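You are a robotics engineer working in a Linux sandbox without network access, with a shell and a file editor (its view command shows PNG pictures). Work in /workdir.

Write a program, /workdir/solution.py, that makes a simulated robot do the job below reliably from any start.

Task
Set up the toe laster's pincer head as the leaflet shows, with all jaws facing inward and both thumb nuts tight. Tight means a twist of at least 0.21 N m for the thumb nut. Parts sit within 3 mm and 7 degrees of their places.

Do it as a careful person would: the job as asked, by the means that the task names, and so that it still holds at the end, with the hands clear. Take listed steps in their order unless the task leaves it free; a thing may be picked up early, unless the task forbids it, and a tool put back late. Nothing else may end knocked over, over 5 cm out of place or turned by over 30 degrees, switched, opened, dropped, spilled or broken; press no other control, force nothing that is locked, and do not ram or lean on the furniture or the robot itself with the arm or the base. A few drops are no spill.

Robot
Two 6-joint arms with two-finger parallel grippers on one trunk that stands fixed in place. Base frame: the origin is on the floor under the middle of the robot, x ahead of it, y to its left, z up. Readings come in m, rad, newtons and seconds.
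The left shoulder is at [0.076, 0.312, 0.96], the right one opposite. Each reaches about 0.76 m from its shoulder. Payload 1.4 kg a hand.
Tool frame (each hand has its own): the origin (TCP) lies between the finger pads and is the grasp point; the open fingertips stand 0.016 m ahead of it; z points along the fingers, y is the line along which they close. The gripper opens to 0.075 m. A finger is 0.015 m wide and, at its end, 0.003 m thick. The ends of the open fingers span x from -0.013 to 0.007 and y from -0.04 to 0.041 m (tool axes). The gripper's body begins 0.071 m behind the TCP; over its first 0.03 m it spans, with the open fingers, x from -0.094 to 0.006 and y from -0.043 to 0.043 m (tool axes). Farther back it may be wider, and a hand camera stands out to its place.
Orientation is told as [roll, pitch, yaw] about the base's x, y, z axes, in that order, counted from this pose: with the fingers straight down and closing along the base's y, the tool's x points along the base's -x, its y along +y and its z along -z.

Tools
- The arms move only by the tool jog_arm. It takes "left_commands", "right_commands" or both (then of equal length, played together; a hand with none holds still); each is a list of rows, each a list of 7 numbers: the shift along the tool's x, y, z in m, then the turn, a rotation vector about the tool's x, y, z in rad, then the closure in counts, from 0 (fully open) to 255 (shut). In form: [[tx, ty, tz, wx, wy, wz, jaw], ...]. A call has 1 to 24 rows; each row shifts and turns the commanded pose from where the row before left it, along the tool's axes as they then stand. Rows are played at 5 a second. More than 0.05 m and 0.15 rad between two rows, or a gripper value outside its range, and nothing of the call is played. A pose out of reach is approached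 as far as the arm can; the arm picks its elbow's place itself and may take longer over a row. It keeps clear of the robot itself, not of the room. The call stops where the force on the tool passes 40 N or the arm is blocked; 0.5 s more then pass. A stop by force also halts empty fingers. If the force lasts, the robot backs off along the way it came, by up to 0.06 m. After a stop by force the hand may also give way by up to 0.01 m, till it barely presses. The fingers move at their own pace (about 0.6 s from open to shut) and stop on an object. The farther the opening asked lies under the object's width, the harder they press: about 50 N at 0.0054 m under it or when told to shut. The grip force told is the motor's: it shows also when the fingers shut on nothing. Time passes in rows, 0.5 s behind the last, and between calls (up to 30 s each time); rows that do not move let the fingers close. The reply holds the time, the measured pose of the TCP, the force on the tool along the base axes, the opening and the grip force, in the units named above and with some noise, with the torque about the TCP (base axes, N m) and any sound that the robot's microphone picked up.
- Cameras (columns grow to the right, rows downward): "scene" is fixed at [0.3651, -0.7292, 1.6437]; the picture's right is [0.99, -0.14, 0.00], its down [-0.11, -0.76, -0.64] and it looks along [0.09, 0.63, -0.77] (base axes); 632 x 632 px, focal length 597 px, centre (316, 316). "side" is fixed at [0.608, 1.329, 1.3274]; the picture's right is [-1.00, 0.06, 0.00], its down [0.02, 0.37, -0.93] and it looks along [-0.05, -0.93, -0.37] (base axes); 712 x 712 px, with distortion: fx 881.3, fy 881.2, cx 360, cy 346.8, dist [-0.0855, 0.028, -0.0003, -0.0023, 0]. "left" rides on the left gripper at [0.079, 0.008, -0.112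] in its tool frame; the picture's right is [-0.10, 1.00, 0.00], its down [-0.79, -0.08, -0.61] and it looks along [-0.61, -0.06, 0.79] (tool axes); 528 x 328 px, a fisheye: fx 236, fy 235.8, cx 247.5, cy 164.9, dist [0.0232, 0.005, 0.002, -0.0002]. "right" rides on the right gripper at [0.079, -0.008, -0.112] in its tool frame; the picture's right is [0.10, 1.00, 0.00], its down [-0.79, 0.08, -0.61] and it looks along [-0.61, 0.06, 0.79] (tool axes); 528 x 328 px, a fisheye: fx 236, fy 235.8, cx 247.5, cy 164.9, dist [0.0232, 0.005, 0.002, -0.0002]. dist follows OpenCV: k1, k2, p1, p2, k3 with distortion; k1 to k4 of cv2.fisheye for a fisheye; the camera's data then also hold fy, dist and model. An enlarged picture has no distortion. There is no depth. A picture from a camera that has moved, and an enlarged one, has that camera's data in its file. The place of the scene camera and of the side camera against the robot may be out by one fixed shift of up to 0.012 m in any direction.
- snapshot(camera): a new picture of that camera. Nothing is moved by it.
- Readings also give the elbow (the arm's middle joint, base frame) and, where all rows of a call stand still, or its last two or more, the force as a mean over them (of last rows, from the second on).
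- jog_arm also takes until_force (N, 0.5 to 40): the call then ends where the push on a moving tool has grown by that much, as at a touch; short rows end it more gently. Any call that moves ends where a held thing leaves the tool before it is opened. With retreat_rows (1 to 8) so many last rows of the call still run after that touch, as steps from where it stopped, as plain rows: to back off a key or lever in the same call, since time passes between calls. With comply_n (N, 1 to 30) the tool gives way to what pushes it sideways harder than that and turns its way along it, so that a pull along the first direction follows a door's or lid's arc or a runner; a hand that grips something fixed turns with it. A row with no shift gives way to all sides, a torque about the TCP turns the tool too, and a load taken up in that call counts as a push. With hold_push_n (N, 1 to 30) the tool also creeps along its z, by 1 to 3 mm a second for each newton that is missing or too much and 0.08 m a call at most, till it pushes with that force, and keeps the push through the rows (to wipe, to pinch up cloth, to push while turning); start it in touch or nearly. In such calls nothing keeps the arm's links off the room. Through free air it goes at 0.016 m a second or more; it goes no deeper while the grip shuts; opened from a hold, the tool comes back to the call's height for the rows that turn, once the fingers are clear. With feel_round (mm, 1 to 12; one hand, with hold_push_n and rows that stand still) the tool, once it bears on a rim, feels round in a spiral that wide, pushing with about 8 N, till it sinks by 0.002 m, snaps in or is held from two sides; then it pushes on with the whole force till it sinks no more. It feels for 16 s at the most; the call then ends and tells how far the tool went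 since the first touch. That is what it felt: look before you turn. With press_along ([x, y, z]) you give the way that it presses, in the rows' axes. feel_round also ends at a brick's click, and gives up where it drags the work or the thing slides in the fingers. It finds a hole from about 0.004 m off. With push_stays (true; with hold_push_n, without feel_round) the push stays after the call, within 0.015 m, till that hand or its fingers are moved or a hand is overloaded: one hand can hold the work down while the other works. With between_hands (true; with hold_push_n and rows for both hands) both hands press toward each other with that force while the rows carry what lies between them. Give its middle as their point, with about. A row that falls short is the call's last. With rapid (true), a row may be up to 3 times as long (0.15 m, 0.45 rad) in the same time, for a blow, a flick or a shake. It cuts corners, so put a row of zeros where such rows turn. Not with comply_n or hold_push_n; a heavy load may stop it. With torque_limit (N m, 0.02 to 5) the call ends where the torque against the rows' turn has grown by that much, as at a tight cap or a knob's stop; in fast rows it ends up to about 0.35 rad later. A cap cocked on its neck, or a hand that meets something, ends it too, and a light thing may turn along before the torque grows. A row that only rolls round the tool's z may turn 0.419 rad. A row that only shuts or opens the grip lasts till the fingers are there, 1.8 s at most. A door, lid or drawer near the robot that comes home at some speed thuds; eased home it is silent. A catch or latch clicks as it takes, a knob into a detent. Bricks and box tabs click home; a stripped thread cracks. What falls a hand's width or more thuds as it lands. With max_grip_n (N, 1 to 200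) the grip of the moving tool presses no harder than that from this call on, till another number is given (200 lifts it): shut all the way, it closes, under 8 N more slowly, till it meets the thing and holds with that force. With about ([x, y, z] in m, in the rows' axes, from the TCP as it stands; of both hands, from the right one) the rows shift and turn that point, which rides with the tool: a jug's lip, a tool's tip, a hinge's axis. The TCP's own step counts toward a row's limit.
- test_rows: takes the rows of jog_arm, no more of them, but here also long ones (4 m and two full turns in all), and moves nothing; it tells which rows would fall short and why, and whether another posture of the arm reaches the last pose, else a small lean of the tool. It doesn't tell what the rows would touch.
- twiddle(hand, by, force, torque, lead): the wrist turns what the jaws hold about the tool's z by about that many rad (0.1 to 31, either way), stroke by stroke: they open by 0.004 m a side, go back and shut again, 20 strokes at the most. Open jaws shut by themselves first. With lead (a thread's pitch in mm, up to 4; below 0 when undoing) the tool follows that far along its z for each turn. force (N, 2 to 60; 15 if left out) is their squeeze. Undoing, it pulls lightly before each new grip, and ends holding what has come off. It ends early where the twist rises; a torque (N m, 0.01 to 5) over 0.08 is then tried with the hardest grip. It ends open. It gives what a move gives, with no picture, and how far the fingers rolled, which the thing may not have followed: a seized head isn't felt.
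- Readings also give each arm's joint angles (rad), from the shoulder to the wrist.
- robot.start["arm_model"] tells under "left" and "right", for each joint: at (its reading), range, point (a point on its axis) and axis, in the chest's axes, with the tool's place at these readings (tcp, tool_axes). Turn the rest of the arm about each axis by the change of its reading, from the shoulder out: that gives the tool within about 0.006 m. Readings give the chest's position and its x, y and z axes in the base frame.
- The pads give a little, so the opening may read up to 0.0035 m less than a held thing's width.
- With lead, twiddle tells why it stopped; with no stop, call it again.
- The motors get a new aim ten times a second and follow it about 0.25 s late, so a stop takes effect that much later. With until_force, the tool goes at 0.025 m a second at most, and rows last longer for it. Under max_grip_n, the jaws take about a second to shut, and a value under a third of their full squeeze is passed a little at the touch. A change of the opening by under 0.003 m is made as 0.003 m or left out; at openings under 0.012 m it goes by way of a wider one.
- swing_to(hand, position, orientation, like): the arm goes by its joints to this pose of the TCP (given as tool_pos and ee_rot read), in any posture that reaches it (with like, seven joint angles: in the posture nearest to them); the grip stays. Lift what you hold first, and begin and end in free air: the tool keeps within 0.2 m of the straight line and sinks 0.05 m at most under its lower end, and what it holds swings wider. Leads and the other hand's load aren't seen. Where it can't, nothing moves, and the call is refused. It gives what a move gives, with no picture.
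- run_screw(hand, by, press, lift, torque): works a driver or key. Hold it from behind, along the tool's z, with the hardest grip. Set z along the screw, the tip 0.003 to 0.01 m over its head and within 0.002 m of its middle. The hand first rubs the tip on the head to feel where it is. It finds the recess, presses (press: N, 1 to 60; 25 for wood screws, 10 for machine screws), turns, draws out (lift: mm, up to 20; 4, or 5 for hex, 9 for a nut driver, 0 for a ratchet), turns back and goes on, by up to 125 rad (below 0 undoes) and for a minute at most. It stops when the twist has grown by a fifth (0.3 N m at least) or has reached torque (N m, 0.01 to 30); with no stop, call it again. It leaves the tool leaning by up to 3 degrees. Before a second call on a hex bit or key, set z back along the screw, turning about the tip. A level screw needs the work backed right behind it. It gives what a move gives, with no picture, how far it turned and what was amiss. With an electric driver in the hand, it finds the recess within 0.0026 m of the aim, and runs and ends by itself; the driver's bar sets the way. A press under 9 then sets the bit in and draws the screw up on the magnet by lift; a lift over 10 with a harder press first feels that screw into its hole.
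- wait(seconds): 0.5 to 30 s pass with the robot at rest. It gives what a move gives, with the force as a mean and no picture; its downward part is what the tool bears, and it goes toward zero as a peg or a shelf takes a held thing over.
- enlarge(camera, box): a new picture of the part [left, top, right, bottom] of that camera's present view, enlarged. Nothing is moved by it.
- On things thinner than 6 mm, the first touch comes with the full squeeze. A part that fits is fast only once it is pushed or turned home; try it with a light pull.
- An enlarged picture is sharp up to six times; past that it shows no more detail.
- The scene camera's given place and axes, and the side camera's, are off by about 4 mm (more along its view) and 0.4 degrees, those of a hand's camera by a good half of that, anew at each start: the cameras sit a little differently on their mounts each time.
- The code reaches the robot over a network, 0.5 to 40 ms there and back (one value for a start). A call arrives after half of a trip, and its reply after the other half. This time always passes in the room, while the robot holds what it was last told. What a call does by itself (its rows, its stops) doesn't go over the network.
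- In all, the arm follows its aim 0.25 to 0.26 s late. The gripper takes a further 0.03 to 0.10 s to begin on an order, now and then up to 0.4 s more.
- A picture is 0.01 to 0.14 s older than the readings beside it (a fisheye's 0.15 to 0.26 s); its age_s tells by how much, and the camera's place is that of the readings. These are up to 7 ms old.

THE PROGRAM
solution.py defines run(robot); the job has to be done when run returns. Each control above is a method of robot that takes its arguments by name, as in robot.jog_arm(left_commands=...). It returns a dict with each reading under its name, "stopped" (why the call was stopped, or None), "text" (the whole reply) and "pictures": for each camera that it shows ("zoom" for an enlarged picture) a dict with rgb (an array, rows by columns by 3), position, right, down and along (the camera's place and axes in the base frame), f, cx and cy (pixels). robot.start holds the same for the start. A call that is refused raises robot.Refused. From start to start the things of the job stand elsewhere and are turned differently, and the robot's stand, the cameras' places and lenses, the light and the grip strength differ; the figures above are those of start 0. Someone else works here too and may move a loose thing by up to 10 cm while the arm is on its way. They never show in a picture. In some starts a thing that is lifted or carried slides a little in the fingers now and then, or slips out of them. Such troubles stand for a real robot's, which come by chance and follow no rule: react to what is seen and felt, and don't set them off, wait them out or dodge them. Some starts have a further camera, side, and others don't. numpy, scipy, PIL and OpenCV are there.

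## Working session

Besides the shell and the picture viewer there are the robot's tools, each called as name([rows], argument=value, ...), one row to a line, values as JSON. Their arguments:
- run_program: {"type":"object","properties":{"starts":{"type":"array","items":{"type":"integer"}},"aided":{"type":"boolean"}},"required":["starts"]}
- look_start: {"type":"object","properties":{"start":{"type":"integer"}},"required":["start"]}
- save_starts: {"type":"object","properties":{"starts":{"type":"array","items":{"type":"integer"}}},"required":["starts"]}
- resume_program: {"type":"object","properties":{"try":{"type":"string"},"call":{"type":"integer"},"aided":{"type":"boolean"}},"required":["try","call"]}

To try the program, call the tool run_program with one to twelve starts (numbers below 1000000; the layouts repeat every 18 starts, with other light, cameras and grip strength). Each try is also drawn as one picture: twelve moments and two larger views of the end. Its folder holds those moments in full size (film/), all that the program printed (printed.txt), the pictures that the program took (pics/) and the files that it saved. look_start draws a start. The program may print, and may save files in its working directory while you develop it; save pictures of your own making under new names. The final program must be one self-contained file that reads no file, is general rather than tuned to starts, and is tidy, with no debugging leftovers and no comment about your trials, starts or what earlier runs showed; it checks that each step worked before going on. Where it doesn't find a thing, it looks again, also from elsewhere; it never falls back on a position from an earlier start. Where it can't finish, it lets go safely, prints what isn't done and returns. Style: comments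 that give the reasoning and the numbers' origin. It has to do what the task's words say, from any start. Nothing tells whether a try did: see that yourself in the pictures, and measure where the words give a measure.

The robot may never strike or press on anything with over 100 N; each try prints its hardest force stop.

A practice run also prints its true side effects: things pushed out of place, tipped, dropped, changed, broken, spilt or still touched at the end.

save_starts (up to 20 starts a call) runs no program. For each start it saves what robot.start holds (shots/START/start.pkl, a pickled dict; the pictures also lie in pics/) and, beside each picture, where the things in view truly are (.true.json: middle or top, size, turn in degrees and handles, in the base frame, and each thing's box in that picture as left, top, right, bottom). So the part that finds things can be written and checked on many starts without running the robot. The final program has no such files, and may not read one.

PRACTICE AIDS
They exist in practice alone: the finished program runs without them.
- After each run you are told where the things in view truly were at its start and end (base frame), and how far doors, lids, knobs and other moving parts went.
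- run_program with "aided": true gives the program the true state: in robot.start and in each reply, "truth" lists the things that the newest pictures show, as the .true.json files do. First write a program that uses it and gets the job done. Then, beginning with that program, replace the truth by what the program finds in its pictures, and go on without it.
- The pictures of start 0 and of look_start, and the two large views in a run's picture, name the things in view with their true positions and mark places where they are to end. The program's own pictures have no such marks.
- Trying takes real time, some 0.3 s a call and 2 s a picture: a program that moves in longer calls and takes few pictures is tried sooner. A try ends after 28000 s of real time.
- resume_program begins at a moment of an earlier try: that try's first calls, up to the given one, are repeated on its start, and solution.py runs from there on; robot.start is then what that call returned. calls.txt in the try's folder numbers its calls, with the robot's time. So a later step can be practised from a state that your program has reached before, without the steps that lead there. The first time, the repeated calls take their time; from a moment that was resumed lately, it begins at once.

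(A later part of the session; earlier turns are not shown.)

```bash
cd /workdir/src; cat h_job.py
```

```text
# ================================================================ the job

class Setback(Exception):
    """A step did not work out; the job looks at how things stand and plans anew."""


GRIP_FORCE = 50         # N, to carry a part
TIGHT = 0.33            # N m over the idle reading: the 0.21 asked for, and four times the readings' noise
PITCH = 1.25 * MM       # the studs are M8


class Job:
    def __init__(self, robot):
        self.robot, self.world = robot, World(robot)
        self.arms = self.world.arms
        self.rng = np.random.default_rng(0)
        self.gauge = None
        self.freed = Counter()      # for each kind: how often it was tried to free one ahead of its turn
        self.homes = {arm: self.home_for(arm) for arm in self.arms}

    # ---- getting about

    def home_for(self, arm):
        """The posture to wait in: swung outward, to where it hides least of the bench from the scene camera."""
        bench = np.mgrid[0.2:0.75:0.03, -0.6:0.6:0.03, BENCH:1].reshape(3, -1).T
        eye = self.world.cameras[0].pose[:3, 3]
        return min((tucked(swing) for swing in (-1.15, -1.5, -1.85, -2.2, -0.8)),
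                   key=lambda joints: hidden(bench, eye, arm.body(joints)).sum() // 8)

    def relief(self, but=None, wary=False):
        return Relief(self.world.solids(but), UNKNOWN if wary else BENCH)

    def travel(self, arm, joints, relief):
        arm.take_bearings()
        path = None if joints is None else route(arm, joints, relief)
        if path is None:
            raise Setback(f'no way for the {arm.side} arm')
        if not arm.follow(path, 0.04):
            raise Setback(f'{arm.side} arm stopped: {arm.reply["stopped"]}')

    def rise(self, arm, relief):
        """Up to where the fingers have room to open all the way."""
        arm.take_bearings()
        ways = ways_out(arm, arm.joints, relief, OPEN)
        if ways and len(ways[0][1]) > 1 and not arm.follow(ways[0][1], 0.03):
            raise Setback(f'{arm.side} arm stopped: {arm.reply["stopped"]}')

    def park(self, but=None, wary=False):
        for arm in self.arms:
            if arm is not but and abs(arm.joints - self.homes[arm]).max() > 0.15:
                self.travel(arm, self.homes[arm], self.relief(wary=wary))

    def viewpoints(self, arm, target, near, far, relief):
        """Postures, clear of everything, in which the hand camera has the target in its middle."""
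        n = 800
        R = (Rotation.from_rotvec(self.rng.normal(0, 0.45, (n, 3)) * [1, 1, 0])
             * Rotation.from_rotvec(np.outer(self.rng.uniform(-np.pi, np.pi, n), EZ))).as_matrix() @ DOWN
        T = np.tile(np.eye(4), (n, 1, 1))
        T[:, :3, :3] = R
        # Aimed a little above the picture's middle, where the fingers are not in the way.
        ahead = apply(arm.mount, np.outer(self.rng.uniform(near, far, n), unit(np.array([0, -0.25, 1]))))
        T[:, :3, 3] = target - (R @ ahead[..., None])[..., 0]
        joints = arm.joints_for(T)
        joints = joints[(arm.slack(joints) > 0.15) & (R[:, 2, 2] < -0.4)]
        return joints[free(arm, joints, relief, (30, 30))]

    def go_and_look(self, target, radius, near, far):
        """A hand camera's picture of that place, steeply from above; each call finds another viewpoint."""
        relief, plain = self.relief(wary=True), self.relief()
        for arm in sorted(self.arms, key=lambda arm: norm(target - shoulder(arm.side))):
            joints = self.viewpoints(arm, target, near, far, relief)
            eyes = (arm.tool_at(joints) @ arm.mount)[:, :3, 3]
            costs = 2 * plain.hides(target, eyes) - unit(eyes - target)[:, 2] + self.rng.uniform(0, 0.3, len(eyes))
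            if len(joints):
                self.park(but=arm, wary=True)
                self.travel(arm, joints[costs.argmin()], relief)
                return arm.look(target, radius)
        return None

    # ---- taking stock

    def cameras_in_turn(self):
        """For the head and the leaflet, which are large: the fixed cameras, first as things are and then
        with the arms out of their way, and at last the hand cameras, turned to the bench's middle."""
        yield from self.world.cameras
        self.park(wary=True)
        yield from self.world.cameras
        for arm in self.arms:
            self.park(but=arm, wary=True)
            self.travel(arm, tucked(0.5), self.relief(wary=True))
            yield arm

    def find_fixtures(self):
        world, best = self.world, Fit(np.eye(4))
        for camera in self.cameras_in_turn():
            best = max(best, world.find_head(camera), key=lambda fit: fit.match)
            if best.match > 0.65:
                break
        if best.match < 0.4:
            raise Setback('the pincer head is nowhere to be seen')
        world.head = Thing(HEAD, frame(rot_z(heading(best.pose)), (*best.pose[:2, 3], BENCH)))
        # Till it is seen, the leaflet is taken to stand as near as it could: against the head's back.
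        world.leaflet = Thing(LEAFLET, world.head.pose @ level(140, 0, 0))
        world.things = [world.head, world.leaflet]
        for camera in self.cameras_in_turn():
            if world.sight_leaflet(camera):
                break

    def gauge_arm(self, arm):
        """Looks at the head from postures as unlike each other as can be; tells how many bore fruit."""
        world, relief = self.world, self.relief(wary=True)
        self.park(but=arm, wary=True)
        choice = self.viewpoints(arm, world.head.middle, 0.22, 0.4, relief)
        tour = [choice[norm(choice - choice.mean(0)).argmin()]] if len(choice) else []
        while 0 < len(tour) < 9:
            tour.append(choice[norm(choice[:, None] - np.array(tour)).min(1).argmax()])
        seen = 0
        while tour:
            joints = tour.pop(norm(np.array(tour) - arm.joints).argmin() if seen else 0)
            try:
                self.travel(arm, joints, relief)
            except Setback:
                continue
            view = arm.look(world.head.middle, 0.19)
            # The readings may be 6 degrees out: some 50 mm at this distance.
            fit = view and world.sight_head(view, *((60, 8) if seen == 0 else (30, 4) if seen < 3 else (12, 1.5)))
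            if fit and fit.match > 0.4:
                seen += 1
                self.gauge.add(arm, view, fit)
                world.head.pose = self.gauge.head
                view.pose = arm.tool @ arm.camera_on_tool()
                world.learn_bench_colour(view)
        return seen

    def survey(self):
        world = self.world
        self.find_fixtures()
        self.gauge = Gauge(self.arms, world.head.pose, HEAD.solid.middle)
        for arm in self.arms:
            seen = self.gauge_arm(arm)
            if seen < 6 and seen + self.gauge_arm(arm) < 4:
                raise Setback(f'the {arm.side} arm could not be gauged')
        self.park(wary=True)
        for camera in world.cameras:
            world.anchor(camera)
        any(world.sight_leaflet(camera) for camera in world.cameras)
        self.search()

    def search(self):
        """Looks for all that is missing: with the scene camera, and then close up from place to place."""
        world = self.world
        from_afar = int(bool(world.leads))
        for look in range(15):
            if not world.missing():
                break
            try:
                # Where a thing was lost is looked at first: only a hand camera can tell how it has fallen.
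                if look == from_afar:
                    self.park(wary=True)
                    view = world.cameras[0].whole()
                else:
                    view = self.go_and_look(world.likeliest_place(), 0.2, 0.22, 0.32)
            except Setback:
                continue
            if view:
                world.scan(view)
        world.leads = []

    def recheck(self):
        """Forgets the loose things that are plainly no longer where they were."""
        world = self.world
        self.park(wary=True)
        for thing in [t for t in world.things if t.kind not in (HEAD, LEAFLET) and not t.seat]:
            fit = world.sight(world.cameras[0], thing)
            if fit.score < SURE and world.in_plain_view(world.cameras[0], thing):
                world.forget(thing)

    # ---- choosing

    def outlook(self, thing, cleared):
        """The relief when the thing's turn has come; cleared: without the parts that will have left the bench."""
        world = self.world
        earlier = world.seats[:[seat.kind for seat in world.seats].index(thing.kind)]
        gone = [seat.kind for seat in earlier if cleared]
        return Relief([(seat.kind.solid, world.head.pose @ seat.pose) for seat in earlier if not seat.thing]
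                      + [(t.kind.solid, t.pose) for t in world.things if t is not thing and (t.seat or t.kind not in gone)])

    def ways(self, things, seat):
        """The first move of the best way to bring one of the things to the seat, or None. A thing of
        another kind is only taken to where it can wait for its own."""
        world, later = self.world, None
        if things[0].kind is not seat.kind:
            later = self.outlook(things[0], False)
            seat = max((seat for seat in world.seats if seat.kind is things[0].kind),
                       key=lambda seat: seat.pose[2, 2] * things[0].pose[2, 2] - norm((world.head.pose @ seat.pose - things[0].pose)[:3, 3]))
        goal, reliefs = seat.goal(world.head.pose), {thing: self.relief(thing) for thing in things}
        moves = [] if later else [plan(self.arms, thing, goal, reliefs[thing]) for thing in things]
        # A stop can't win against a direct move that costs less than the stop and two fair grips.
        if min([move.cost for move in moves if move], default=np.inf) > STOP_COST + 1.5:
            moves += [plan(self.arms, thing, goal, relief, stops_for(thing, later or relief, world.ground(), goal), later)
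                      for thing, relief in reliefs.items()]
        return min(filter(None, moves), key=lambda move: move.cost, default=None)

    def foresee(self, seat):
        """A move that frees a part which the filled head would shut in, or which is hard to get at anyway."""
        for thing in self.world.things:
            if thing.kind.grips and not thing.seat and self.freed[thing.kind] < 8:
                relief = self.relief(thing)
                now, then = (pick_cost(self.arms, thing.kind, thing.pose, r) for r in (relief, self.outlook(thing, True)))
                if then > AWKWARD:
                    self.freed[thing.kind] += thing.kind is not seat.kind
                    move = plan_push(self.arms, thing, relief, self.relief(), min(now, 9)) if now > AWKWARD else None
                    move = move or (self.ways([thing], seat) if now < then - 1 else None)
                    if move:
                        return move
        return None

    def choose(self, seat):
        goal = self.world.head.pose @ seat.pose
        things = [t for t in self.world.things if t.kind is seat.kind and not t.seat]
        # A plate that lies the wrong way up for this side is the other side's.
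        things = [t for t in things if seat.kind is not PLATE or t.pose[2, 2] * goal[2, 2] > 0] or things
        if not things:
            raise Setback(f'no {seat.kind.name} is to be seen')
        move = self.foresee(seat) or self.ways(things, seat) or plan_push(self.arms, things[0], self.relief(things[0]), self.relief(), 9)
        if move is None:
            self.world.forget(things[0])    # a closer look may show that it lies otherwise
            raise Setback(f'no grip takes the {seat.kind.name} to its place')
        return move

    # ---- pushing

    def push(self, move):
        arm, thing, world = move.arm, move.thing, self.world
        relief, start = self.relief(), move.start
        self.park(but=arm)
        self.rise(arm, relief)
        arm.open_to(0, max_grip_n=10)
        self.travel(arm, arm.solve(backed(start, APPROACH), 0), relief)
        fit = world.sight(arm, thing)
        if fit.score > FOUND:
            start = shifted(start, gap(fit.pose, thing.pose, thing.kind.solid.middle)[:3] * [1, 1, 0])
        if arm.line(shifted(start, 2 * MM * EZ)):
            arm.settle(start, 0.016 * EZ, within=1.5, care=(0.5, 0.5, 1), tries=3)
            arm.line(shifted(start, move.stroke), pace=0.006)
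        arm.take_bearings()
        arm.line(shifted(arm.tool, -0.008 * unit(move.stroke)))
        arm.line(backed(arm.tool, APPROACH))
        # Where it has really got to has to be seen anew.
        thing.pose = move.end
        world.forget(thing)
        self.search()

    # ---- picking

    def pick(self, move):
        arm, thing, world = move.arm, move.thing, self.world
        kind, relief = thing.kind, self.relief()
        thing.pose = move.start
        self.park(but=arm)
        self.rise(arm, relief)
        arm.open_to(move.width + TO_PICK)
        self.travel(arm, arm.solve(backed(thing.pose @ move.grip, APPROACH), 0), relief)
        fit = world.sight(arm, thing, all_turns=True)
        if fit.score < SURE:
            world.forget(thing)
            raise Setback(f'the {kind.name} is not where it was')
        moved, thing.pose = gap(fit.pose, thing.pose, kind.solid.middle), fit.pose
        if norm(moved[:3]) > 12 * MM or norm(moved[3:]) > 12 * DEG:
            raise Setback(f'the {kind.name} lies otherwise than was thought')
        tool = thing.pose @ move.grip
        if norm(moved[:3]) > 2 * MM or norm(moved[3:]) > 2 * DEG:
            arm.line(backed(tool, APPROACH - 0.008), rest=0)
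        there = arm.line(shifted(tool, 2 * MM * EZ))
        if there:
            arm.settle(tool, (0, 0, 0.01), within=1.2, care=(1, 1, 1), tries=4)
            there = norm(gap(tool, arm.tool)[:3]) < 5 * MM
        if there:
            arm.open_to(0, max_grip_n=GRIP_FORCE)
        # The pads give, so that the opening reads some 1.5 mm less than the part.
        if not there or abs(arm.width + 1.5 * MM - move.width) > 4 * MM:
            arm.take_bearings()
            arm.open_to(max(arm.width, move.width) + TO_PICK)
            arm.line(backed(arm.tool, APPROACH))
            raise Setback(f'the fingers missed the {kind.name}')
        # Shutting squares the part up between the pads.
        grip, pinch = inv(arm.tool) @ thing.pose, apply(move.grip, (0, 0, 0.008))
        square = Rotation.from_matrix(swing_onto(grip[:3, :3] @ move.grip[:3, 1], EY)).as_rotvec()
        arm.grip = nudged(grip, np.r_[0, -apply(grip, pinch)[1], 0, square], apply(grip, pinch))
        arm.load, arm.held_width = thing, move.width
        if not arm.line(shifted(arm.tool, LIFT * EZ)):
            raise Setback(f'the {kind.name} did not come up')

    def sight_load(self, arm):
        """How the load sits in the fingers. Between the pads it can only slide and swing."""
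        if not arm.still_holds():
            raise Setback(f'the {arm.load.kind.name} has slipped out')
        thing, tool, world = arm.load, arm.tool, self.world
        kind, T = thing.kind, tool @ arm.grip
        middle = apply(T, kind.solid.middle)
        view = arm.look(middle, kind.solid.radius + 0.015)
        if view is None:
            return
        prior = leeway([2.5, 0.7, 2.5], [1, 4, 1], tool[:3, :3], tool[:3, 3] - middle)
        screens = world.screens(view, thing)
        fit = world.judge(view, kind, refine([view], kind.solid, T, prior, screens, 3), screens)
        if fit.score < 0.55:
            slides = [nudged(arm.grip, np.array([x * MM, 0, z * MM, 0, swing * DEG, 0]), 0.008 * EZ)
                      for x in (-5, 0, 5) for z in (-5, 0, 5, 10) for swing in range(-36, 37, 6)]
            slid = world.spot(view, kind, list(tool @ np.array(slides)), 1.5, thing, prior)
            fit = slid if slid.score > 1.15 * fit.score else fit
        if fit.score > 0.15:
            arm.grip = inv(tool) @ fit.pose

    # ---- placing

    def let_go(self, arm, pose, spare):
        thing, tool = arm.load, arm.tool
        arm.open_to(arm.held_width + spare)
        thing.pose, arm.load = pose, None
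        arm.take_bearings()
        if not arm.line(backed(tool, APPROACH)):
            arm.line(shifted(tool, LIFT * EZ))

    def put_down(self, move):
        arm = move.arm
        self.travel(arm, arm.solve(shifted(move.end, LIFT * EZ) @ inv(arm.grip), 0), self.relief())
        self.sight_load(arm)
        tool = move.end @ inv(arm.grip)
        if not arm.line(shifted(tool, 4 * MM * EZ)):
            raise Setback(f'the {move.thing.kind.name} could not be put down')
        arm.settle(shifted(tool, 3 * MM * EZ), arm.grip[:3, 3], within=1.5, tries=3)
        arm.line(shifted(arm.tool, (tool[2, 3] - arm.tool[2, 3] - 1 * MM) * EZ))
        self.let_go(arm, shifted(move.end, (arm.tool @ arm.grip - move.end)[:3, 3] * [1, 1, 0]), TO_PICK)

    def shed(self, arm):
        """Gets a part out of the hand that is too askew to be stood anywhere."""
        thing, relief = arm.load, self.relief()
        tool = plan_shed(arm, relief, self.world.ground())
        if tool is None:
            raise Setback(f'there is no room to put the {thing.kind.name} down')
        self.travel(arm, arm.solve(shifted(tool, LIFT * EZ), 0), relief)
        arm.line(tool)
        self.let_go(arm, arm.tool @ arm.grip, TO_PICK)
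        self.world.forget(thing)

    def head_nearby(self, arm):
        """The head's pose as this hand has it here, which takes out what the gauge left over."""
        view = arm.look(apply(arm.tool, (0.01, 0, 0.05)), 0.13)
        fit = self.world.sight_head(view, 1.5, 0.3)
        return fit.pose if fit.match > 0.3 else self.world.head.pose

    def insert(self, move, seat):
        """Brings the part over its seat by eye and lowers it; where it stands on the rim instead of going
        in, lifts it and tries again, farther and farther round the place that it seemed to be."""
        arm, world = move.arm, self.world
        place, head = inv(world.head.pose) @ shifted(move.end, -seat.stands * EZ), world.head.pose

        def tool_for(height, aside=np.zeros(6)):
            return nudged(shifted(head @ place, height * EZ), aside) @ inv(arm.grip)

        def miss():
            return gap(arm.tool @ arm.grip, head @ place)

        self.travel(arm, arm.solve(tool_for(seat.depth + 12 * MM), 0), self.relief())
        for trial in range(10):
            # A sunflower's pattern covers the ground evenly; the chamfers forgive about 1.5 mm.
            r = np.sqrt(max(trial - 1, 0))
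            aside = r * np.array([np.cos(2.4 * trial) * MM, np.sin(2.4 * trial) * MM, 0, 0, 0, (-1) ** trial * 0.7 * DEG])
            for height, within in ((4 * MM, 1.2), (2 * MM, 0.7)):
                self.sight_load(arm)
                head = self.head_nearby(arm)
                goal = tool_for(seat.depth + height, aside)
                if not free(arm, arm.joints_for(goal)[None], Relief(world.solids(), BENCH), Relief.BARE)[0] and trial:
                    raise Setback(f'the {seat.kind.name} has slid too far in the fingers')
                if norm(gap(goal, arm.tool)[:3]) > 5 * MM and not arm.line(goal):
                    raise Setback(f'the {seat.kind.name} did not get over its place')
                arm.settle(goal, arm.grip[:3, 3], within)
            arm.sink(tool_for(seat.entered - 3 * MM, aside), arm.grip[:3, 3])
            self.sight_load(arm)
            head = self.head_nearby(arm)
            if miss()[2] < seat.entered and norm(miss()[:2]) < 2.5 * MM and norm(miss()[3:]) < 8 * DEG:
                break
            arm.take_bearings()
            arm.line(shifted(arm.tool, (seat.depth + 6 * MM - miss()[2]) * EZ))
        else:
            raise Setback(f'the {seat.kind.name} does not go into its place')
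        if seat.kind is NUT:
            self.start_thread(arm, head @ place)
        else:
            arm.line(shifted(arm.tool, -(miss()[2] + 0.5 * MM) * EZ), pace=0.008)
        self.let_go(arm, move.end, TO_LET_GO)
        self.inspect(move.thing, seat, arm)

    def inspect(self, thing, seat, arm=None):
        """Is the part in its seat? Where the first look leaves a doubt, looks again from elsewhere."""
        world, kind = self.world, thing.kind
        radius, place, fit = max(kind.solid.radius + 0.02, 0.09), world.head.pose @ seat.pose, Fit(thing.pose)
        for look in range(3):
            view = arm.look(thing.middle, radius) if arm and not look else self.go_and_look(thing.middle, radius, 0.16, 0.26)
            if view is None:
                continue
            head = world.sight_head(view, 1.5, 0.3)
            if head.match > 0.3:
                view.pose = world.head.pose @ inv(head.pose) @ view.pose
            # Once on its peg or in its socket, it can only be too high or, a pincer, face the wrong way.
            screens = world.screens(view, thing)
            fit = max((world.judge(view, kind, refine([view], kind.solid, shifted(place @ level(0, 0, 0, turn), height * MM * EZ),
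                                                      leeway([0.3, 0.3, 4], 1), screens), screens)
                       for turn in (0, 180)[:1 + (kind in PINCERS)] for height in (0, 3, 6, 10, 14)), key=lambda fit: fit.match)
            thing.pose = fit.pose if fit.match > 0.5 else thing.pose
            if fit.match > 0.5 and fit.points > 40 and seat.holds(inv(world.head.pose) @ fit.pose):
                thing.seat, seat.thing = seat, thing
                return
        thing.seat = seat.thing = None
        seat.tight = False
        if fit.match < 0.5:
            world.forget(thing)
        raise Setback(f'the {kind.name} does not sit in its place')

    # ---- the thumb nuts

    def start_thread(self, arm, nut):
        """Up to half a turn in the grip that brought the nut, so that it is on the thread when let go."""
        path = arm.joints_for(np.array([nudged(arm.tool, np.array([0, 0, -MM, 0, 0, -a * DEG]), nut[:3, 3]) for a in range(0, 181, 10)]))
        path = path[:np.argmin(np.r_[arm.slack(path) > 0.1, False])]
        points = [arm_points(arm, arm.joints_for(backed(arm.tool_at(path), by)), arm.width + TO_LET_GO) for by in (-MM, APPROACH)]
        fine = np.isfinite(points[1]).all((1, 2)) & self.relief().clear(np.nan_to_num(np.concatenate(points, 1)), Relief.TIGHT)
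        path = path[:np.argmin(np.r_[fine, False])]
        if len(path) > 1:
            arm.follow(path, 0.02, torque_limit=0.2)

    def tighten(self, seat):
        """Runs the nut down stroke by stroke in a light grip, which slips before the thread could strip."""
        world, thing, width = self.world, seat.thing, NUT.grips.widths[0]
        arm, stroke = plan_stroke(self.arms, world.head.pose @ seat.pose, self.relief(thing))
        if arm is None:
            raise Setback('no hand can turn the thumb nut')
        height = max((inv(world.head.pose @ seat.pose) @ thing.pose)[2, 3], 0)
        self.park(but=arm)
        self.rise(arm, self.relief())
        arm.open_to(width + TO_PICK)
        self.travel(arm, arm.solve(backed(shifted(world.head.pose @ seat.pose, height * EZ) @ stroke[0], APPROACH), 0), self.relief())
        nut = self.head_nearby(arm) @ seat.pose
        sweep = (len(stroke) - 1) / len(NUT.alike)
        if not arm.line(shifted(nut, height * EZ) @ stroke[0]):
            raise Setback('the fingers did not get to the thumb nut')
        # A turn and a half more than the height calls for leaves room for strokes that fall short.
        for _ in range(int((height / PITCH + 1.5) / sweep) + 4):
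            path = arm.joints_for(shifted(nut, height * EZ) @ stroke)
            arm.settle(arm.tool_at(path[0]), (0, 0, 0.008), within=1.2, tries=3)
            arm.open_to(0, max_grip_n=30)
            if abs(arm.width + 1.5 * MM - width) > 4 * MM:      # the nut is not between the fingers
                arm.open_to(width + TO_PICK)
                break
            ran_free = arm.follow(path, 0.031, rest=0, torque_limit=0.15)
            height = max(height - PITCH * sweep * ran_free, 0)
            self.turn_back(arm, path)
            if (not ran_free or height == 0) and self.prove_tight(arm, nut @ stroke[0], nut[:3, 3], height):
                seat.tight = True
                break
        arm.line(backed(arm.tool, APPROACH))
        self.inspect(thing, seat, arm)
        if not seat.tight:
            raise Setback('the thumb nut has not come tight')

    @staticmethod
    def turn_back(arm, path):
        arm.open_to(NUT.grips.widths[0] + TO_PICK)
        arm.take_bearings()
        if not arm.follow(path[norm(path - arm.joints).argmin()::-1], 0.031, rest=0):
            raise Setback(f'{arm.side} arm stopped: {arm.reply["stopped"]}')

    def prove_tight(self, arm, tool, axis, height):
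        """Turns on by 2 degrees at a time, and reads the twist against that of the same turn with open
        fingers, which is the joints' friction. Lets go at once where it is enough."""
        path = arm.joints_for(np.array([nudged(tool, np.array([0, 0, height, 0, 0, -a * DEG]), axis) for a in range(0, 45, 2)]))

        def twist(k):
            arm.play([arm.aim + path[k] - path[k - 1]], rest=0)
            return arm.reply[arm.side + '_torque'][2]
        idle = np.mean([twist(k) for k in range(1, 5)][1:])
        arm.open_to(0, max_grip_n=45)
        for k in range(5, len(path)):
            if twist(k) - idle > TIGHT:
                arm.open_to(NUT.grips.widths[0] + TO_PICK)
                return True
        self.turn_back(arm, path)
        return False

    # ---- the whole

    def advance(self, seat):
        """One move toward having the seat done."""
        if seat.thing:
            return self.tighten(seat)
        arm = next((arm for arm in self.arms if arm.load), None)
        if arm is None:
            move = self.choose(seat)
            arm = move.arm
            if isinstance(move, Push):
                arm.trying = move.start
                return self.push(move)
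            arm.trying = move.start @ move.grip
            self.pick(move)
        self.sight_load(arm)
        move = self.ways([arm.load], seat)
        if move is None:
            self.shed(arm)
            raise Setback(f'the {seat.kind.name} was held in a way that leads nowhere')
        arm.trying = move.end @ move.grip
        if move.last:
            self.insert(move, seat)
        else:
            self.put_down(move)

    def recover(self):
        world = self.world
        for arm in self.arms:
            if arm.trying is not None:
                arm.failures.append(arm.trying)
            arm.trying = None
            if arm.load:
                arm.rest()
                arm.load.pose = arm.tool @ arm.grip
                if not arm.still_holds():
                    world.forget(arm.load)
                    arm.load = None
        if not any(arm.load for arm in self.arms):
            self.recheck()
            self.search()

    def attempt(self, step, *arguments):
        """Tells whether the step went through."""
        try:
            step(*arguments)
            return True
        except (Setback, self.robot.Refused) as setback:
            print(f'Setback: {setback}.')
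            return False

    def fill(self, seat):
        setbacks = 0
        for _ in range(40):
            if not self.attempt(self.advance, seat):
                setbacks += 1
                self.attempt(self.recover)
            for arm in self.arms:
                arm.trying = None
            if seat.done or setbacks == 15:
                break
        return seat.done

    def run(self):
        # The leaflet's order is binding, so the work ends at the first step that can't be done.
        if self.attempt(self.survey) or self.attempt(self.survey):
            all(self.fill(seat) for seat in self.world.seats)
        for arm in self.arms:
            if arm.load:
                self.attempt(self.shed, arm)
        self.attempt(self.park)
        undone = [seat.kind.name for seat in self.world.seats if not seat.done]
        print('Not done: ' + ', '.join(undone) + '.' if undone else 'The head is set up and both thumb nuts are tight.')


def run(robot):
    Job(robot).run()
```

```bash
cd /workdir/src; cat e_kit.py f_plan.py
```

```text
# ================================================================ kinds of things

def ramp(x, zero, one):
    return np.clip((x - zero) / (one - zero), 0, 1)


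# How much a pixel has a thing's colour, told against the bench so that a camera's cast drops out:
# a is the logarithm of red over green, b of green over blue, and light of the brightness.
COLOURS = {
    'red': lambda a, b, light: ramp(a, 0.2, 0.45) * ramp(b, 0.25, 0.05),
    'yellow': lambda a, b, light: ramp(b, 0.15, 0.4) * ramp(a, -0.4, -0.25),
    'green': lambda a, b, light: ramp(a, -0.2, -0.35) * ramp(b, -0.25, -0.1),
    'cream': lambda a, b, light: ramp(light, 0.15, 0.35) * ramp(a, 0, -0.06) * ramp(a, -0.3, -0.2) * ramp(b - 1.7 * a, -0.05, 0.05),
    'wood': lambda a, b, light: ramp(a + b, 0.04, 0.11) * ramp(a + b, 0.4, 0.28) * ramp(light, -0.15, 0),
    'black': lambda a, b, light: ramp(light, -0.3, -0.6) * ramp(a, -0.4, -0.25) * ramp(b, 0.25, 0.1) * ramp(a + b, -0.8, -0.6),
    'white': lambda a, b, light: ramp(light, 0.1, 0.4) * ramp(b, -0.03, -0.12),
    'bench': lambda a, b, light: ramp(np.hypot(a, b), 0.1, 0.06),
    'blue': lambda a, b, light: ramp(a + b, -0.6, -0.9) * ramp(b, -0.3, -0.5),
}


class Kind:
    """pinches: where two opposite faces can be gripped, as (middle, axis, width in mm, dislike).
    turns: in how many turns about its z it looks and fits alike."""

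    def __init__(self, name, solid, colour, pinches=(), turns=1):
        self.name, self.solid, self.colour = name, solid, colour
        self.alike = np.array([level(0, 0, 0, 360 * k / turns) for k in range(turns)])
        self.grips = Grips(solid, pinches, (1,) if turns % 2 == 0 else (1, -1)) if pinches else None
        self.rests = resting_poses(solid) if pinches else [np.eye(4)]
        painted = np.vstack([p.corners for p in solid.prisms if p.painted])
        self.patch_middle = (painted.min(0) + painted.max(0)) / 2
        self.patch_area = ConvexHull(painted).area / 4      # the mean shadow of a convex body
        # All attitudes, some 20 degrees apart; a spiral spreads a hundred evenly over the sphere.
        up, around = np.linspace(0.99, -0.99, 100), 2.4 * np.arange(100)
        if turns > 2:
            up, around = np.cos(np.arange(10, 180, 12) * DEG), 0
        ups = np.c_[np.sqrt(1 - up ** 2) * np.cos(around), np.sqrt(1 - up ** 2) * np.sin(around), up]
        self.askew = self.turned([frame(swing_onto(u, EZ)) for u in ups], 20) if pinches else []

    def turned(self, rests, step):
        """These poses in all turns about the vertical that differ, `step` degrees apart."""
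        return [level(0, 0, 0, turn) @ T for T in rests
                for turn in np.arange(0, 360 / (len(self.alike) if abs(T[2, 2]) > 0.999 else 1), step)]


def resting_poses(solid):
    """The ways a solid can lie on a level top at height zero, upright first."""
    weight = solid.skin(2).mean(0)
    hull, poses, downs = ConvexHull(solid.corners), [np.eye(4)], [-EZ]
    planes = hull.equations
    for plane in planes[np.argsort(-(planes[:, :3] @ weight + planes[:, 3]))]:
        foot = weight - (plane[:3] @ weight + plane[3]) * plane[:3]
        if (planes[:, :3] @ foot + planes[:, 3]).max() < 1e-6 and (np.array(downs) @ plane[:3]).max() < np.cos(40 * DEG):
            downs.append(plane[:3])
            R = swing_onto(plane[:3], -EZ)
            poses.append(frame(R, [*(-R @ weight)[:2], -plane[3]]))
    return poses


class Grips:
    """All the ways to hold a solid: the tool's pose in its frame, the opening, and a dislike."""

    def __init__(self, solid, pinches, senses):
        # Where on the pads (tool x and z) the pinch lies. The nearer to their end at z = 16 mm, the less
        # of them bears; only their very corners reach a flat thing on the bench at a slant.
        spots = [(-1, 2, 0), (-1, 8, 0.25), (0.5, 13, 0.7)]
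        if np.ptp(solid.corners[:, 2]) < 18 * MM:
            spots += [(4.5, 14, 0.9), (-3.5, 14, 0.9)]
        skin, rows = solid.skin(2), []
        heights, backs = np.array(FINGER)[::-1, :2].T * MM
        for middle, axis, width, dislike in pinches:
            middle, axis = np.array(middle) * MM, unit(np.array(axis, float))
            down = unit(axis[2] * axis - EZ) if abs(axis[2]) < 0.9 else EX
            for y in np.outer(senses, axis):
                for pitch in np.arange(0, 360, 10) * DEG:
                    R = rot(y * pitch) @ np.array([np.cross(y, down), y, down]).T
                    for across, ahead, shallow in spots:
                        T = frame(R, middle - R @ np.array([across, 0, ahead]) * MM)
                        px, py, pz = apply(inv(T), skin).T
                        between = (pz < 18 * MM) & (px < 10 * MM) & (px > np.interp(pz, heights, backs) - 2 * MM)
                        palm = (pz < -50 * MM) & (px < 14 * MM) & (px > -101 * MM) & (abs(py) < 47 * MM)
                        camera = (pz < -100 * MM) & (px < 110 * MM) & (abs(py) < 26 * MM)
                        if abs(py[between]).max() < (width / 2 + 1.5) * MM and not (palm | camera).any():
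                            rows.append((T, width * MM, dislike + shallow))
        self.poses, self.widths, self.dislikes = (np.array(column) for column in zip(*rows))
        self.in_hand = np.zeros(len(rows), bool)

    def and_also(self, pose, width):
        more = copy.copy(self)
        more.poses, more.widths, more.dislikes = np.vstack([self.poses, [pose]]), np.r_[self.widths, width], np.r_[self.dislikes, 0]
        more.in_hand = np.r_[self.in_hand, True]
        return more


def pincer_kind(name, width, colour):
    lean = 21.5 * DEG   # the mean of the jaws' front and back faces
    return Kind(name, pincer_solid(width - 0.2), colour,
                [((5, 0, 59), EY, width, 0), ((-1, 0, 59), EY, width, 0.3), ((0, 0, 38), EY, 16, 0.3),
                 ((0, 0, 38), EX, 17.6, 0.4), ((3.7, 0, 57), (np.cos(lean), 0, -np.sin(lean)), 17.5, 0.8)])


HEAD = Kind('head', head_solid(), 'blue')
LEAFLET = Kind('leaflet', leaflet_solid(), 'white')
TOE = pincer_kind('toe pincer', 26, 'red')
CORNER = pincer_kind('corner pincer', 20, 'yellow')
SIDE = pincer_kind('side pincer', 16, 'black')
PINCERS = TOE, CORNER, SIDE
PAD = Kind('insole pad', pad_solid(), 'cream',
           [((-8, 0, 10), EY, 47.5, 0), ((-8, 0, 14), EY, 47.5, 0.2), ((-24, 0, 13), EY, 46.5, 0.4), ((10, 0, 15), EY, 46.7, 0.6),
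            ((14, 0, 10), EZ, 20, 0)])
GUIDE = Kind('last guide', guide_solid(), 'yellow',
             [((-2, 0, 24), EY, 54, 0), ((0, 0, 13), EX, 28, 0.2), ((0, 0, 10), EZ, 20, 0.5)])
PLATE = Kind('wiper plate', plate_solid(), 'green',
             [((26, -8, 5), EY, 48, 0), ((112.5, -35.9, 5), (0.626, 0.78, 0), 50.3, 0.2)])
NUT = Kind('thumb nut', nut_solid(), 'yellow', [((0, 0, 10.5), EY, 29.6, 0)], turns=72)
HOLDER = Kind('pincer holder', holder_solid(), 'wood', turns=2)
COLOUR_OF = {kind.solid: kind.colour for kind in (HEAD, LEAFLET, TOE, CORNER, SIDE, PAD, GUIDE, PLATE, NUT, HOLDER)}
IN_HOLDER = 6       # mm from the bench to the foot of a pincer in a holder


class Seat:
    """A part's place in the head's frame. Heights over it, in mm: depth, where the part first touches;
    entered, under which it has surely gone in; stands, where it is left when let go."""

    def __init__(self, kind, pose, depth, entered, stands=0):
        self.kind, self.pose = kind, pose
        self.depth, self.entered, self.stands = depth * MM, entered * MM, stands * MM
        self.thing, self.tight = None, False

    @property
    def done(self):
        return self.thing is not None and (self.tight or self.kind is not NUT)

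    def goal(self, head):
        """Where the part is to be let go."""
        return shifted(head @ self.pose, self.stands * EZ)

    def holds(self, pose):
        """Is that pose within the task's 3 mm and 7 degrees, less what the camera may err by? A nut may
        be anywhere along its stud until it is tight."""
        miss = min((gap(pose, self.pose @ turn, self.kind.solid.middle) for turn in self.kind.alike), key=lambda m: norm(m[3:]))
        if self.kind is NUT:
            miss[2], miss[5] = miss[2] if self.tight else max(miss[2] - self.stands, 0), 0
        return norm(miss[:3]) < 2.2 * MM and norm(miss[3:]) < 5.5 * DEG


def leaflet_steps():
    pincers = [Seat(kind, level(x, y, 12, turn + 180), 18, 13)
               for kind, (x, y, turn) in zip([TOE] + [CORNER] * 2 + [SIDE] * 4, SOCKETS)]
    turned_over = frame(np.diag([1.0, -1, -1]), (0, 0, 10 * MM))
    # A plate meets its stud at 19 mm and its pin at 13; a nut goes 2 mm onto the stud before the thread bites.
    return (pincers + [Seat(PAD, level(-4, 0, 50), 13, 9), Seat(GUIDE, level(-95, 0, 40), 13, 9),
                       Seat(PLATE, level(-38, 112, 88), 19, 9), Seat(PLATE, level(-38, -112, 88) @ turned_over, 19, 9)]
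            + [Seat(NUT, level(-38, y, 98), 9, 8, 7) for y in (112, -112)])


class Thing:
    def __init__(self, kind, pose):
        self.kind, self.pose, self.seat = kind, pose, None

    @property
    def middle(self):
        return apply(self.pose, self.kind.solid.middle)


# ================================================================ planning

class Relief:
    """The heights of all that stands on the bench, on a 2 mm grid. What is clear of it is also free
    to rise straight up."""

    CELL, ORIGIN, SHAPE = 2 * MM, np.array([-0.2, -1.0]), (700, 1000)
    # Margins beside and above things, in mm: four for work among the parts, and one for travel.
    BARE, TIGHT, FAIR, AMPLE, TRAVEL = (0, 1.4), (2, 1.4), (4, 1.4), (8, 1.4), (16, 14)

    def __init__(self, solids, floor=BENCH):
        self.heights = np.full(self.SHAPE, floor, np.float32)
        for solid, T in [(TRUNK, np.eye(4))] + solids:
            P = apply(T, solid.skin(1.5 if solid.radius < 0.22 else 2.5))
            np.maximum.at(self.heights.ravel(), self.cells(P), P[:, 2].astype(np.float32))
        self.swollen = {}

    def cells(self, P):
        i = ((P[..., 0] - self.ORIGIN[0]) / self.CELL).astype(np.int32).clip(0, self.SHAPE[0] - 1)
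        j = ((P[..., 1] - self.ORIGIN[1]) / self.CELL).astype(np.int32).clip(0, self.SHAPE[1] - 1)
        return i * self.SHAPE[1] + j

    def over(self, P):
        """How high the points are over what lies below them."""
        return P[..., 2] - self.heights.ravel()[self.cells(P)]

    def clear(self, P, margin):
        """Are all the points (along the last axis but one) that far from everything?"""
        if margin not in self.swollen:
            disc = cv2.getStructuringElement(cv2.MORPH_ELLIPSE, (margin[0] + 1,) * 2)
            self.swollen[margin] = cv2.dilate(self.heights, disc).ravel() + margin[1] * MM
        return (P[..., 2] > self.swollen[margin][self.cells(P)]).all(-1)

    def hides(self, point, eyes):
        """For a stack of eyes: is the line of sight to the point cut off?"""
        line = np.linspace(0.08, 0.7, 20)[:, None] * (eyes - point)[:, None] + point
        return (self.over(line) < 0).any(-1)


def swollen_skin(solid, step, by):
    return np.vstack([P + by * MM * np.sign(P - P.mean(0)) for P in (p.skin(step * MM) for p in solid.prisms)])


# The arm as points: dense at the fingertips, sparse and with some mm to spare farther up.
FINGER_POINTS = np.vstack([p.skin(step * MM) for p, step in zip(FINGERS[1].prisms, (4, 5, 8, 11, 14, 20))])
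HAND_POINTS = np.vstack([swollen_skin(PALM, 16, 3), swollen_skin(HAND_CAMERA, 10, 3)])
WRIST_POINTS, FOREARM_POINTS = swollen_skin(WRIST, 25, 6), swollen_skin(FOREARM, 45, 6)


def arm_points(arm, joints, opening, load=None):
    """For a stack of postures: points all over the arm and on its load (points in the tool frame)."""
    frames = arm.links(joints)
    T = frames[5] @ FLANGE
    aside = np.reshape(opening, (-1, 1, 1)) / 2 * T[:, None, :3, 1]
    parts = [apply(T, FINGER_POINTS) + aside, apply(T, FINGER_POINTS * [1, -1, 1]) - aside, apply(T, HAND_POINTS),
             apply(frames[4], WRIST_POINTS), apply(frames[2], FOREARM_POINTS)]
    return np.concatenate(parts + ([] if load is None else [apply(T, load)]), 1)


def backed(T, by):
    """The tool pose drawn back along its fingers."""
    return shifted(T, -by * T[..., :3, 2])


APPROACH = 0.045        # the fingers come in along their length from this far off
LIFT = 0.03             # a part rises by this much before it goes sideways: sockets are 18 mm deep
TO_PICK, TO_LET_GO = 0.011, 0.006    # how much wider than the part the fingers stand
STOP_COST = 3.0         # a stop on the bench is worth as much as a grip that is poor in every way
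AWKWARD = 3.8           # a pick that costs more than this has the fingers brush something


def grip_costs(arm, kind, grips, pose, relief, spare, among=None):
    """What each grip (columns) costs on a thing at that pose or at those alike (rows), with the fingers
    `spare` wider than it; inf where it can't be done."""
    tools = (pose @ kind.alike)[:, None] @ grips.poses
    costs = np.full(tools.shape[:2], np.inf)
    possible = tools[..., 2, 2] < -0.25
    k = np.nonzero(possible if among is None else possible & among)
    ways = [tools[k], backed(tools[k], APPROACH / 3), backed(tools[k], APPROACH), shifted(tools[k], LIFT * EZ)]
    joints = arm.joints_for(np.array(ways))
    slack = arm.slack(joints).min(0, initial=9)
    tilt = np.arccos(-ways[0][:, 2, 2].clip(-1, 1))
    cost = grips.dislikes[k[1]] + 0.6 * (tilt / (45 * DEG)) ** 2 + 1.2 * ramp(slack, 0.35, 0.05) ** 2
    cost += 1.5 * relief.hides(apply(pose, kind.solid.middle), apply(ways[2], arm.mount[None, :3, 3])[:, 0])
    for failed in arm.failures:
        cost += 1.5 * (norm(ways[0][:, :3, 3] - failed[:3, 3]) < 0.04) * ramp((ways[0] * failed)[:, :3, :3].sum((1, 2)), 2.6, 3)
    opening = np.minimum(grips.widths[k[1]] + spare, OPEN)
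    for some in np.array_split(np.flatnonzero(slack > 0.06), len(slack) // 300 + 1):
        P = np.concatenate([arm_points(arm, q[some], opening[some]) for q in joints[:3]], 1)
        # A grip that the hand has already is not given up for a graze.
        kept = some[grips.in_hand[k[1][some]] & relief.clear(P, (0, -1.5))]
        costs[k[0][kept], k[1][kept]] = cost[kept] + 4
        for margin, extra in ((Relief.BARE, 3), (Relief.TIGHT, 1.2), (Relief.FAIR, 0.4), (Relief.AMPLE, 0)):
            ok = relief.clear(P, margin)
            some, P = some[ok], P[ok]
            costs[k[0][some], k[1][some]] = cost[some] + extra
    return costs


def pick_cost(arms, kind, pose, relief):
    return min(grip_costs(arm, kind, kind.grips, pose, relief, TO_PICK).min() for arm in arms)


class Move:
    """One pick and place: the thing, taken as lying at `start`, goes to `end` in that grip."""

    def __init__(self, cost, arm, thing, grip, width, start, end, last):
        self.cost, self.arm, self.thing, self.grip, self.width = cost, arm, thing, grip, width
        self.start, self.end, self.last = start, end, last


def plan(arms, thing, goal, relief, stops=(), later=None):
    """The first move of the cheapest way to the goal, by up to three of the stops; None if there is none.
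    A thing that is in a hand starts out in the grip that it has. later: if the thing's turn has not yet
    come, the relief as it will then be; it has to wait at a stop."""
    kind, grips = thing.kind, thing.kind.grips
    holding = [arm for arm in arms if arm.load is thing]
    if holding:
        grips = grips.and_also(inv(holding[0].grip), holding[0].held_width)
    count = len(grips.poses)

    def both_arms(pose, spare, among=None):
        among = [None] * len(arms) if among is None else among.reshape(len(arms), count)
        costs = np.hstack([grip_costs(arm, kind, grips, pose, relief, spare, some) for arm, some in zip(arms, among)])
        return costs.min(0), (pose @ kind.alike)[costs.argmin(0)]

    if holding:
        first, starts = np.full(len(arms) * count, np.inf), [thing.pose] * len(arms) * count
        first[(arms.index(holding[0]) + 1) * count - 1] = 0
    else:
        first, starts = both_arms(thing.pose, TO_PICK)
    relief = later or relief
    last, ends = both_arms(goal, TO_LET_GO)
    last = 1.5 * last       # the seat is where precision counts
    options = [(first + last + (np.inf if later else 0), ends, True)]
    if len(stops) and np.isfinite(first).any() and np.isfinite(last).any():
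        for among in (np.isfinite(first) | np.isfinite(last), None):
            at, poses = map(np.array, zip(*[both_arms(stop, TO_PICK, among) for stop in stops]))
            onward = (at + last).min(1)
            for _ in range(2):
                onward = np.minimum(onward, STOP_COST + (at + (at + onward[:, None]).min(0)).min(1))
            options += [(first + at[n] + STOP_COST + onward[n], poses[n], False) for n in range(len(stops))]
            if min(option[0].min() for option in options) < np.inf:
                break
    costs, poses, is_last = min(options, key=lambda option: option[0].min())
    g = costs.argmin()
    if costs[g] < np.inf:
        return Move(costs[g], arms[g // count], thing, grips.poses[g % count], grips.widths[g % count], starts[g], poses[g], is_last)
    return None


def plan_stroke(arms, nut, relief):
    """The arm, and the tool's poses in the nut's frame, for the longest easy clockwise stroke."""
    best = (-np.inf, None, None)
    steps = len(NUT.alike)
    for arm in arms:
        costs = grip_costs(arm, NUT, NUT.grips, nut, relief, TO_PICK)
        for length in range(steps // 8, steps * 165 // 360 + 2):     # up to 165 degrees fit in one call
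            runs = (np.arange(steps)[:, None] - np.arange(length)) % steps
            worth = 1.5 * np.log(length - 1) - costs[runs].max(1)
            k, g = np.unravel_index(worth.argmax(), worth.shape)
            if worth[k, g] > best[0]:
                best = (worth[k, g], arm, NUT.alike[runs[k]] @ NUT.grips.poses[g])
    return best[1:]


def free_spots(relief, ground, need, goal):
    """A few places within the outline `ground` with `need` of free bench all round."""
    grid = np.mgrid[0.2:0.7:0.02, -0.45:0.45:0.02].reshape(2, -1).T
    grid = grid[inside(grid, ground, np.roll(ground, -1, 0))]
    taken = relief.heights > BENCH + 2 * MM
    room = cv2.distanceTransform((~taken).astype(np.uint8), cv2.DIST_L2, 3).ravel()[relief.cells(grid)] * relief.CELL
    # Best are spots that both arms reach with ease, and then those on the way to the goal.
    reach = np.array([norm(grid - shoulder(side)[:2]) for side in MIRROR])
    cramped = 0.15 * ramp(room, need + 0.06, need + 0.015) + 9 * (room < need + 0.015)
    spots = []
    for far in [reach.max(0)] * 3 + [abs(r - 0.36) + 0.3 * norm(grid - goal[:2, 3]) for r in reach]:
        cost = far + cramped + sum(9 * (norm(grid - spot) < 0.06) for spot in spots)
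        if cost.min() < 9:
            spots.append(grid[cost.argmin()])
    return spots


def stops_for(thing, relief, ground, goal):
    """Poses on free bench in which the thing could be put down for a new grip."""
    solid, lying = thing.kind.solid, thing.pose[2, 2] * goal[2, 2] < 0.9
    rests = thing.kind.rests if lying else [max(thing.kind.rests, key=lambda T: T[2, :3] @ goal[2, :3])]
    spots = free_spots(relief, ground, solid.radius if lying else norm((solid.corners - solid.middle)[:, :2]).max(), goal)
    return [shifted(T, np.r_[spot - apply(T, solid.middle)[:2], BENCH])
            for spot in spots for T in thing.kind.turned(rests, 45 if lying else 20)]


# The tool's attitudes, up to 55 degrees from straight down and some 20 degrees apart.
ATTITUDES = np.array([frame(rot(tilt * DEG * rot_z(2 * np.pi * k / n) @ EX) @ rot_z(roll * DEG) @ DOWN)
                      for tilt, n in ((0, 1), (20, 8), (35, 12), (45, 16), (55, 16)) for k in range(n) for roll in range(0, 360, 30)])
PUSH_STEP, PUSH_GAP = 0.025, 0.012      # pushes are planned in such steps, and begin this far from the thing


def slides(thing, relief):
    """For all ways to push the thing at its side: the point touched, the direction, and the poses that it
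    passes, step by step. Sliding on the bench, it turns as a free body of its shape would."""
    skin = apply(thing.pose, thing.kind.solid.skin(3))
    centre, floor = skin.mean(0), skin[:, 2].min()
    low, spread = skin[skin[:, 2] < floor + 0.02] - centre, np.mean(norm((skin - centre)[:, :2]) ** 2)
    touching = (relief.over(skin) < -2 * MM).sum()
    for way in [rot_z(a * DEG) @ EX for a in range(0, 360, 15)]:
        side = np.cross(EZ, way)
        for offset in np.arange(-3, 4) * 0.024:
            first = [(low @ way)[abs(low @ side - offset - d) < 3 * MM].min(initial=9) for d in (-5 * MM, 0, 5 * MM)]
            if max(first) > 1 or abs(first[2] - first[0]) > 6 * MM:     # the fingertip would slip off past 30 degrees
                continue
            lever, T, poses = first[1] * way + offset * side, np.eye(4), []
            for k in range(40):
                r, v = T[:3, :3] @ lever, way * PUSH_STEP / 5
                v = (spread * v + r * (r @ v)) / (spread + r @ r)
                T = nudged(T, np.r_[v, np.cross(r, v) / spread], apply(T, centre))
                if abs(heading(T)) > 50 * DEG or (relief.over(apply(T, skin)) < -2 * MM).sum() > touching + 2:
                    break
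                poses += [T @ thing.pose] * (k % 5 == 4)
            if poses:
                yield np.r_[(centre + lever)[:2], floor], way, poses


class Push:
    """The shut fingers go from the tool pose `start` along `stroke`, which should take the thing to `end`."""

    def __init__(self, cost, arm, thing, start, stroke, end):
        self.cost, self.arm, self.thing, self.start, self.stroke, self.end = cost, arm, thing, start, stroke, end


def plan_push(arms, thing, relief, with_it, limit):
    """The first stretch of the push that makes the thing easiest to pick, if that costs under the limit."""
    tips = apply(ATTITUDES, np.vstack([FINGER_POINTS, FINGER_POINTS * [1, -1, 1]]))
    lowest = tips[..., 2].min(1, keepdims=True)
    up, tilts = tips[..., 2] - lowest, np.arccos(-ATTITUDES[:, 2, 2])
    middles = apply(ATTITUDES, [0.016 * EZ])[:, 0] * [1, 1, 0]
    tall = np.ptp(apply(thing.pose, thing.kind.solid.corners)[:, 2])
    best = None
    for contact, way, poses in slides(thing, relief):
        stroke = (PUSH_GAP + min(len(poses), 2) * PUSH_STEP) * way
        # Fingers that lean over the thing meet its upper edge; past 45 degrees they would only press it down.
        ahead = [np.where(up < height, tips @ way, -9).max(1) for height in (4 * MM, min(tall - 3 * MM, 0.02))]
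        lean = (ahead[1] - ahead[0]) / min(tall, 0.023)
        square = lean < 0.8
        starts = shifted(ATTITUDES, contact - middles - np.outer(ahead[1] - middles @ way + PUSH_GAP, way) - lowest * EZ)[square]
        options = []
        # Just over the bench or, where the thing is tall enough, just over the head's base plate.
        for arm, height in [(arm, height * MM) for arm in arms for height in (3, 15) if height * MM < tall - 4 * MM]:
            T = shifted(starts, height * EZ)
            joints = arm.joints_for(np.array([backed(T, APPROACH), T, shifted(T, stroke / 2), shifted(T, stroke)]))
            slack = arm.slack(joints).min(0)
            costs = 1 + 40 * height + (0.3 * (tilts / (45 * DEG)) ** 2 + 2 * ramp(lean, 0.2, 0.8))[square] + ramp(slack, 0.35, 0.05) ** 2
            for failed in arm.failures:
                costs += 1.5 * (norm(T[:, :3, 3] - failed[:3, 3]) < 0.03) * ramp((T * failed)[:, :3, :3].sum((1, 2)), 2.4, 3)
            for margin, extra in ((Relief.FAIR, 0), (Relief.TIGHT, 0.8)):
                k = np.flatnonzero(slack > 0.06)
                for q, among in zip(joints[[1, 3, 0, 2]], (with_it, relief) * 2):
                    k = k[among.clear(arm_points(arm, q[k], 0), margin)]
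                options += [(costs[n] + extra, arm, T[n]) for n in k]
        if options:
            cost, arm, start = min(options, key=lambda option: option[0])
            before = np.inf
            for n, pose in enumerate(poses):
                if cost + 0.15 * n > (best.cost if best else limit):
                    break
                # It may not go quite as far as reckoned.
                after = pick_cost(arms, thing.kind, pose, relief)
                total, before = cost + 0.15 * n + min(max(before, after), after + 1), after
                if total < (best.cost if best else limit):
                    best = Push(total, arm, thing, start, (PUSH_GAP + min(n + 1, 2) * PUSH_STEP) * way, poses[min(n, 1)])
    return best


def plan_shed(arm, relief, ground):
    """The tool pose that has the load lowest over a free spot of the bench, however it is held; or None."""
    load = apply(arm.grip, arm.load.kind.solid.skin(7))
    fingers = (FINGER_POINTS + arm.width / 2 * EY) * [[[1, 1, 1]], [[1, -1, 1]]]
    lowest = apply(ATTITUDES, np.vstack([load, *fingers]))[..., 2].min(1)
    middles = apply(ATTITUDES, [load.mean(0)])[:, 0]
    for spot in free_spots(relief, ground, arm.load.kind.solid.radius, arm.tool):
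        T = shifted(ATTITUDES, np.c_[spot - middles[:, :2], BENCH + 2 * MM - lowest])
        joints = arm.joints_for(np.array([T, backed(T, APPROACH), shifted(T, LIFT * EZ)]))
        k = np.flatnonzero(arm.slack(joints).min(0) > 0.1)
        k = k[relief.clear(arm_points(arm, joints[0, k], arm.width + TO_PICK), Relief.FAIR)]
        if len(k):
            return T[k[(middles[:, 2] - lowest)[k].argmin()]]
    return None


def free(arm, joints, relief, margin, opening=None):
    """For a stack of postures: are the arm and its load that far from everything?"""
    load = None if arm.load is None else apply(arm.grip, arm.load.kind.solid.skin(7))
    return relief.clear(arm_points(arm, joints, arm.width if opening is None else opening, load), margin)


def ways_out(arm, joints, relief, opening=None):
    """(length, postures) of the ways from that posture up out of the clutter."""
    T, ways = arm.tool_at(joints), []
    inward = unit((shoulder(arm.side) - T[:3, 3]) * [1, 1, 0])
    steps = np.arange(0, 0.24, 0.012)
    # Straight up is safe by the relief's nature. At full stretch the arm has to draw in or tip up instead.
    paths = [arm.joints_for(np.array([shifted(T, h * d) for h in steps]))
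             for d in (EZ, unit(EZ + 0.5 * inward), unit(EZ + 1.5 * inward), -T[:3, 2])]
    paths.append(joints - np.outer(steps / 0.5, np.eye(6)[1]))
    for n, path in enumerate(paths):
        path = path[:np.argmin(np.r_[True, arm.slack(path[1:]) > 0.02, False])]
        if n:
            path = path[:np.argmin(np.r_[True, free(arm, path, relief, Relief.FAIR)[1:], False])]
        clear = np.flatnonzero(free(arm, path, relief, Relief.TRAVEL, opening))
        ways += [(steps[k] + 0.03 * (n > 0), path[:k + 1]) for k in clear[::2]]
    return sorted(ways, key=lambda way: way[0])


# The posture the arms start in, but for the swing about the shoulder: high and drawn in.
TUCKED = np.array([0, 0.09, 1.645, 1.4, np.pi / 2, 0])


def tucked(swing):
    return np.r_[swing, TUCKED[1:]]


def route(arm, goal, relief):
    """Postures that lead to the goal: up out of the clutter, across with room to spare, and down."""
    ups, downs = ways_out(arm, arm.joints, relief), ways_out(arm, goal, relief)
    pairs = sorted(((a[0] + b[0], a[1], b[1]) for a in ups for b in downs), key=lambda pair: pair[0])
    for drawn_in in (False, True):
        for _, up, down in pairs[:30] + pairs[30::len(pairs) // 60 + 1]:
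            corners = [up[-1], down[-1]]
            if drawn_in:
                corners[1:1] = [np.r_[q[0], TUCKED[1:4], q[4:]] for q in corners]
            across = np.vstack([np.linspace(a, b, int(abs(b - a).max() / 0.03) + 2) for a, b in zip(corners, corners[1:])])
            if all(free(arm, some, relief, Relief.TRAVEL).all() for some in (across[::8], across)):
                return np.vstack([up, across, down[::-1]])
    return None
```

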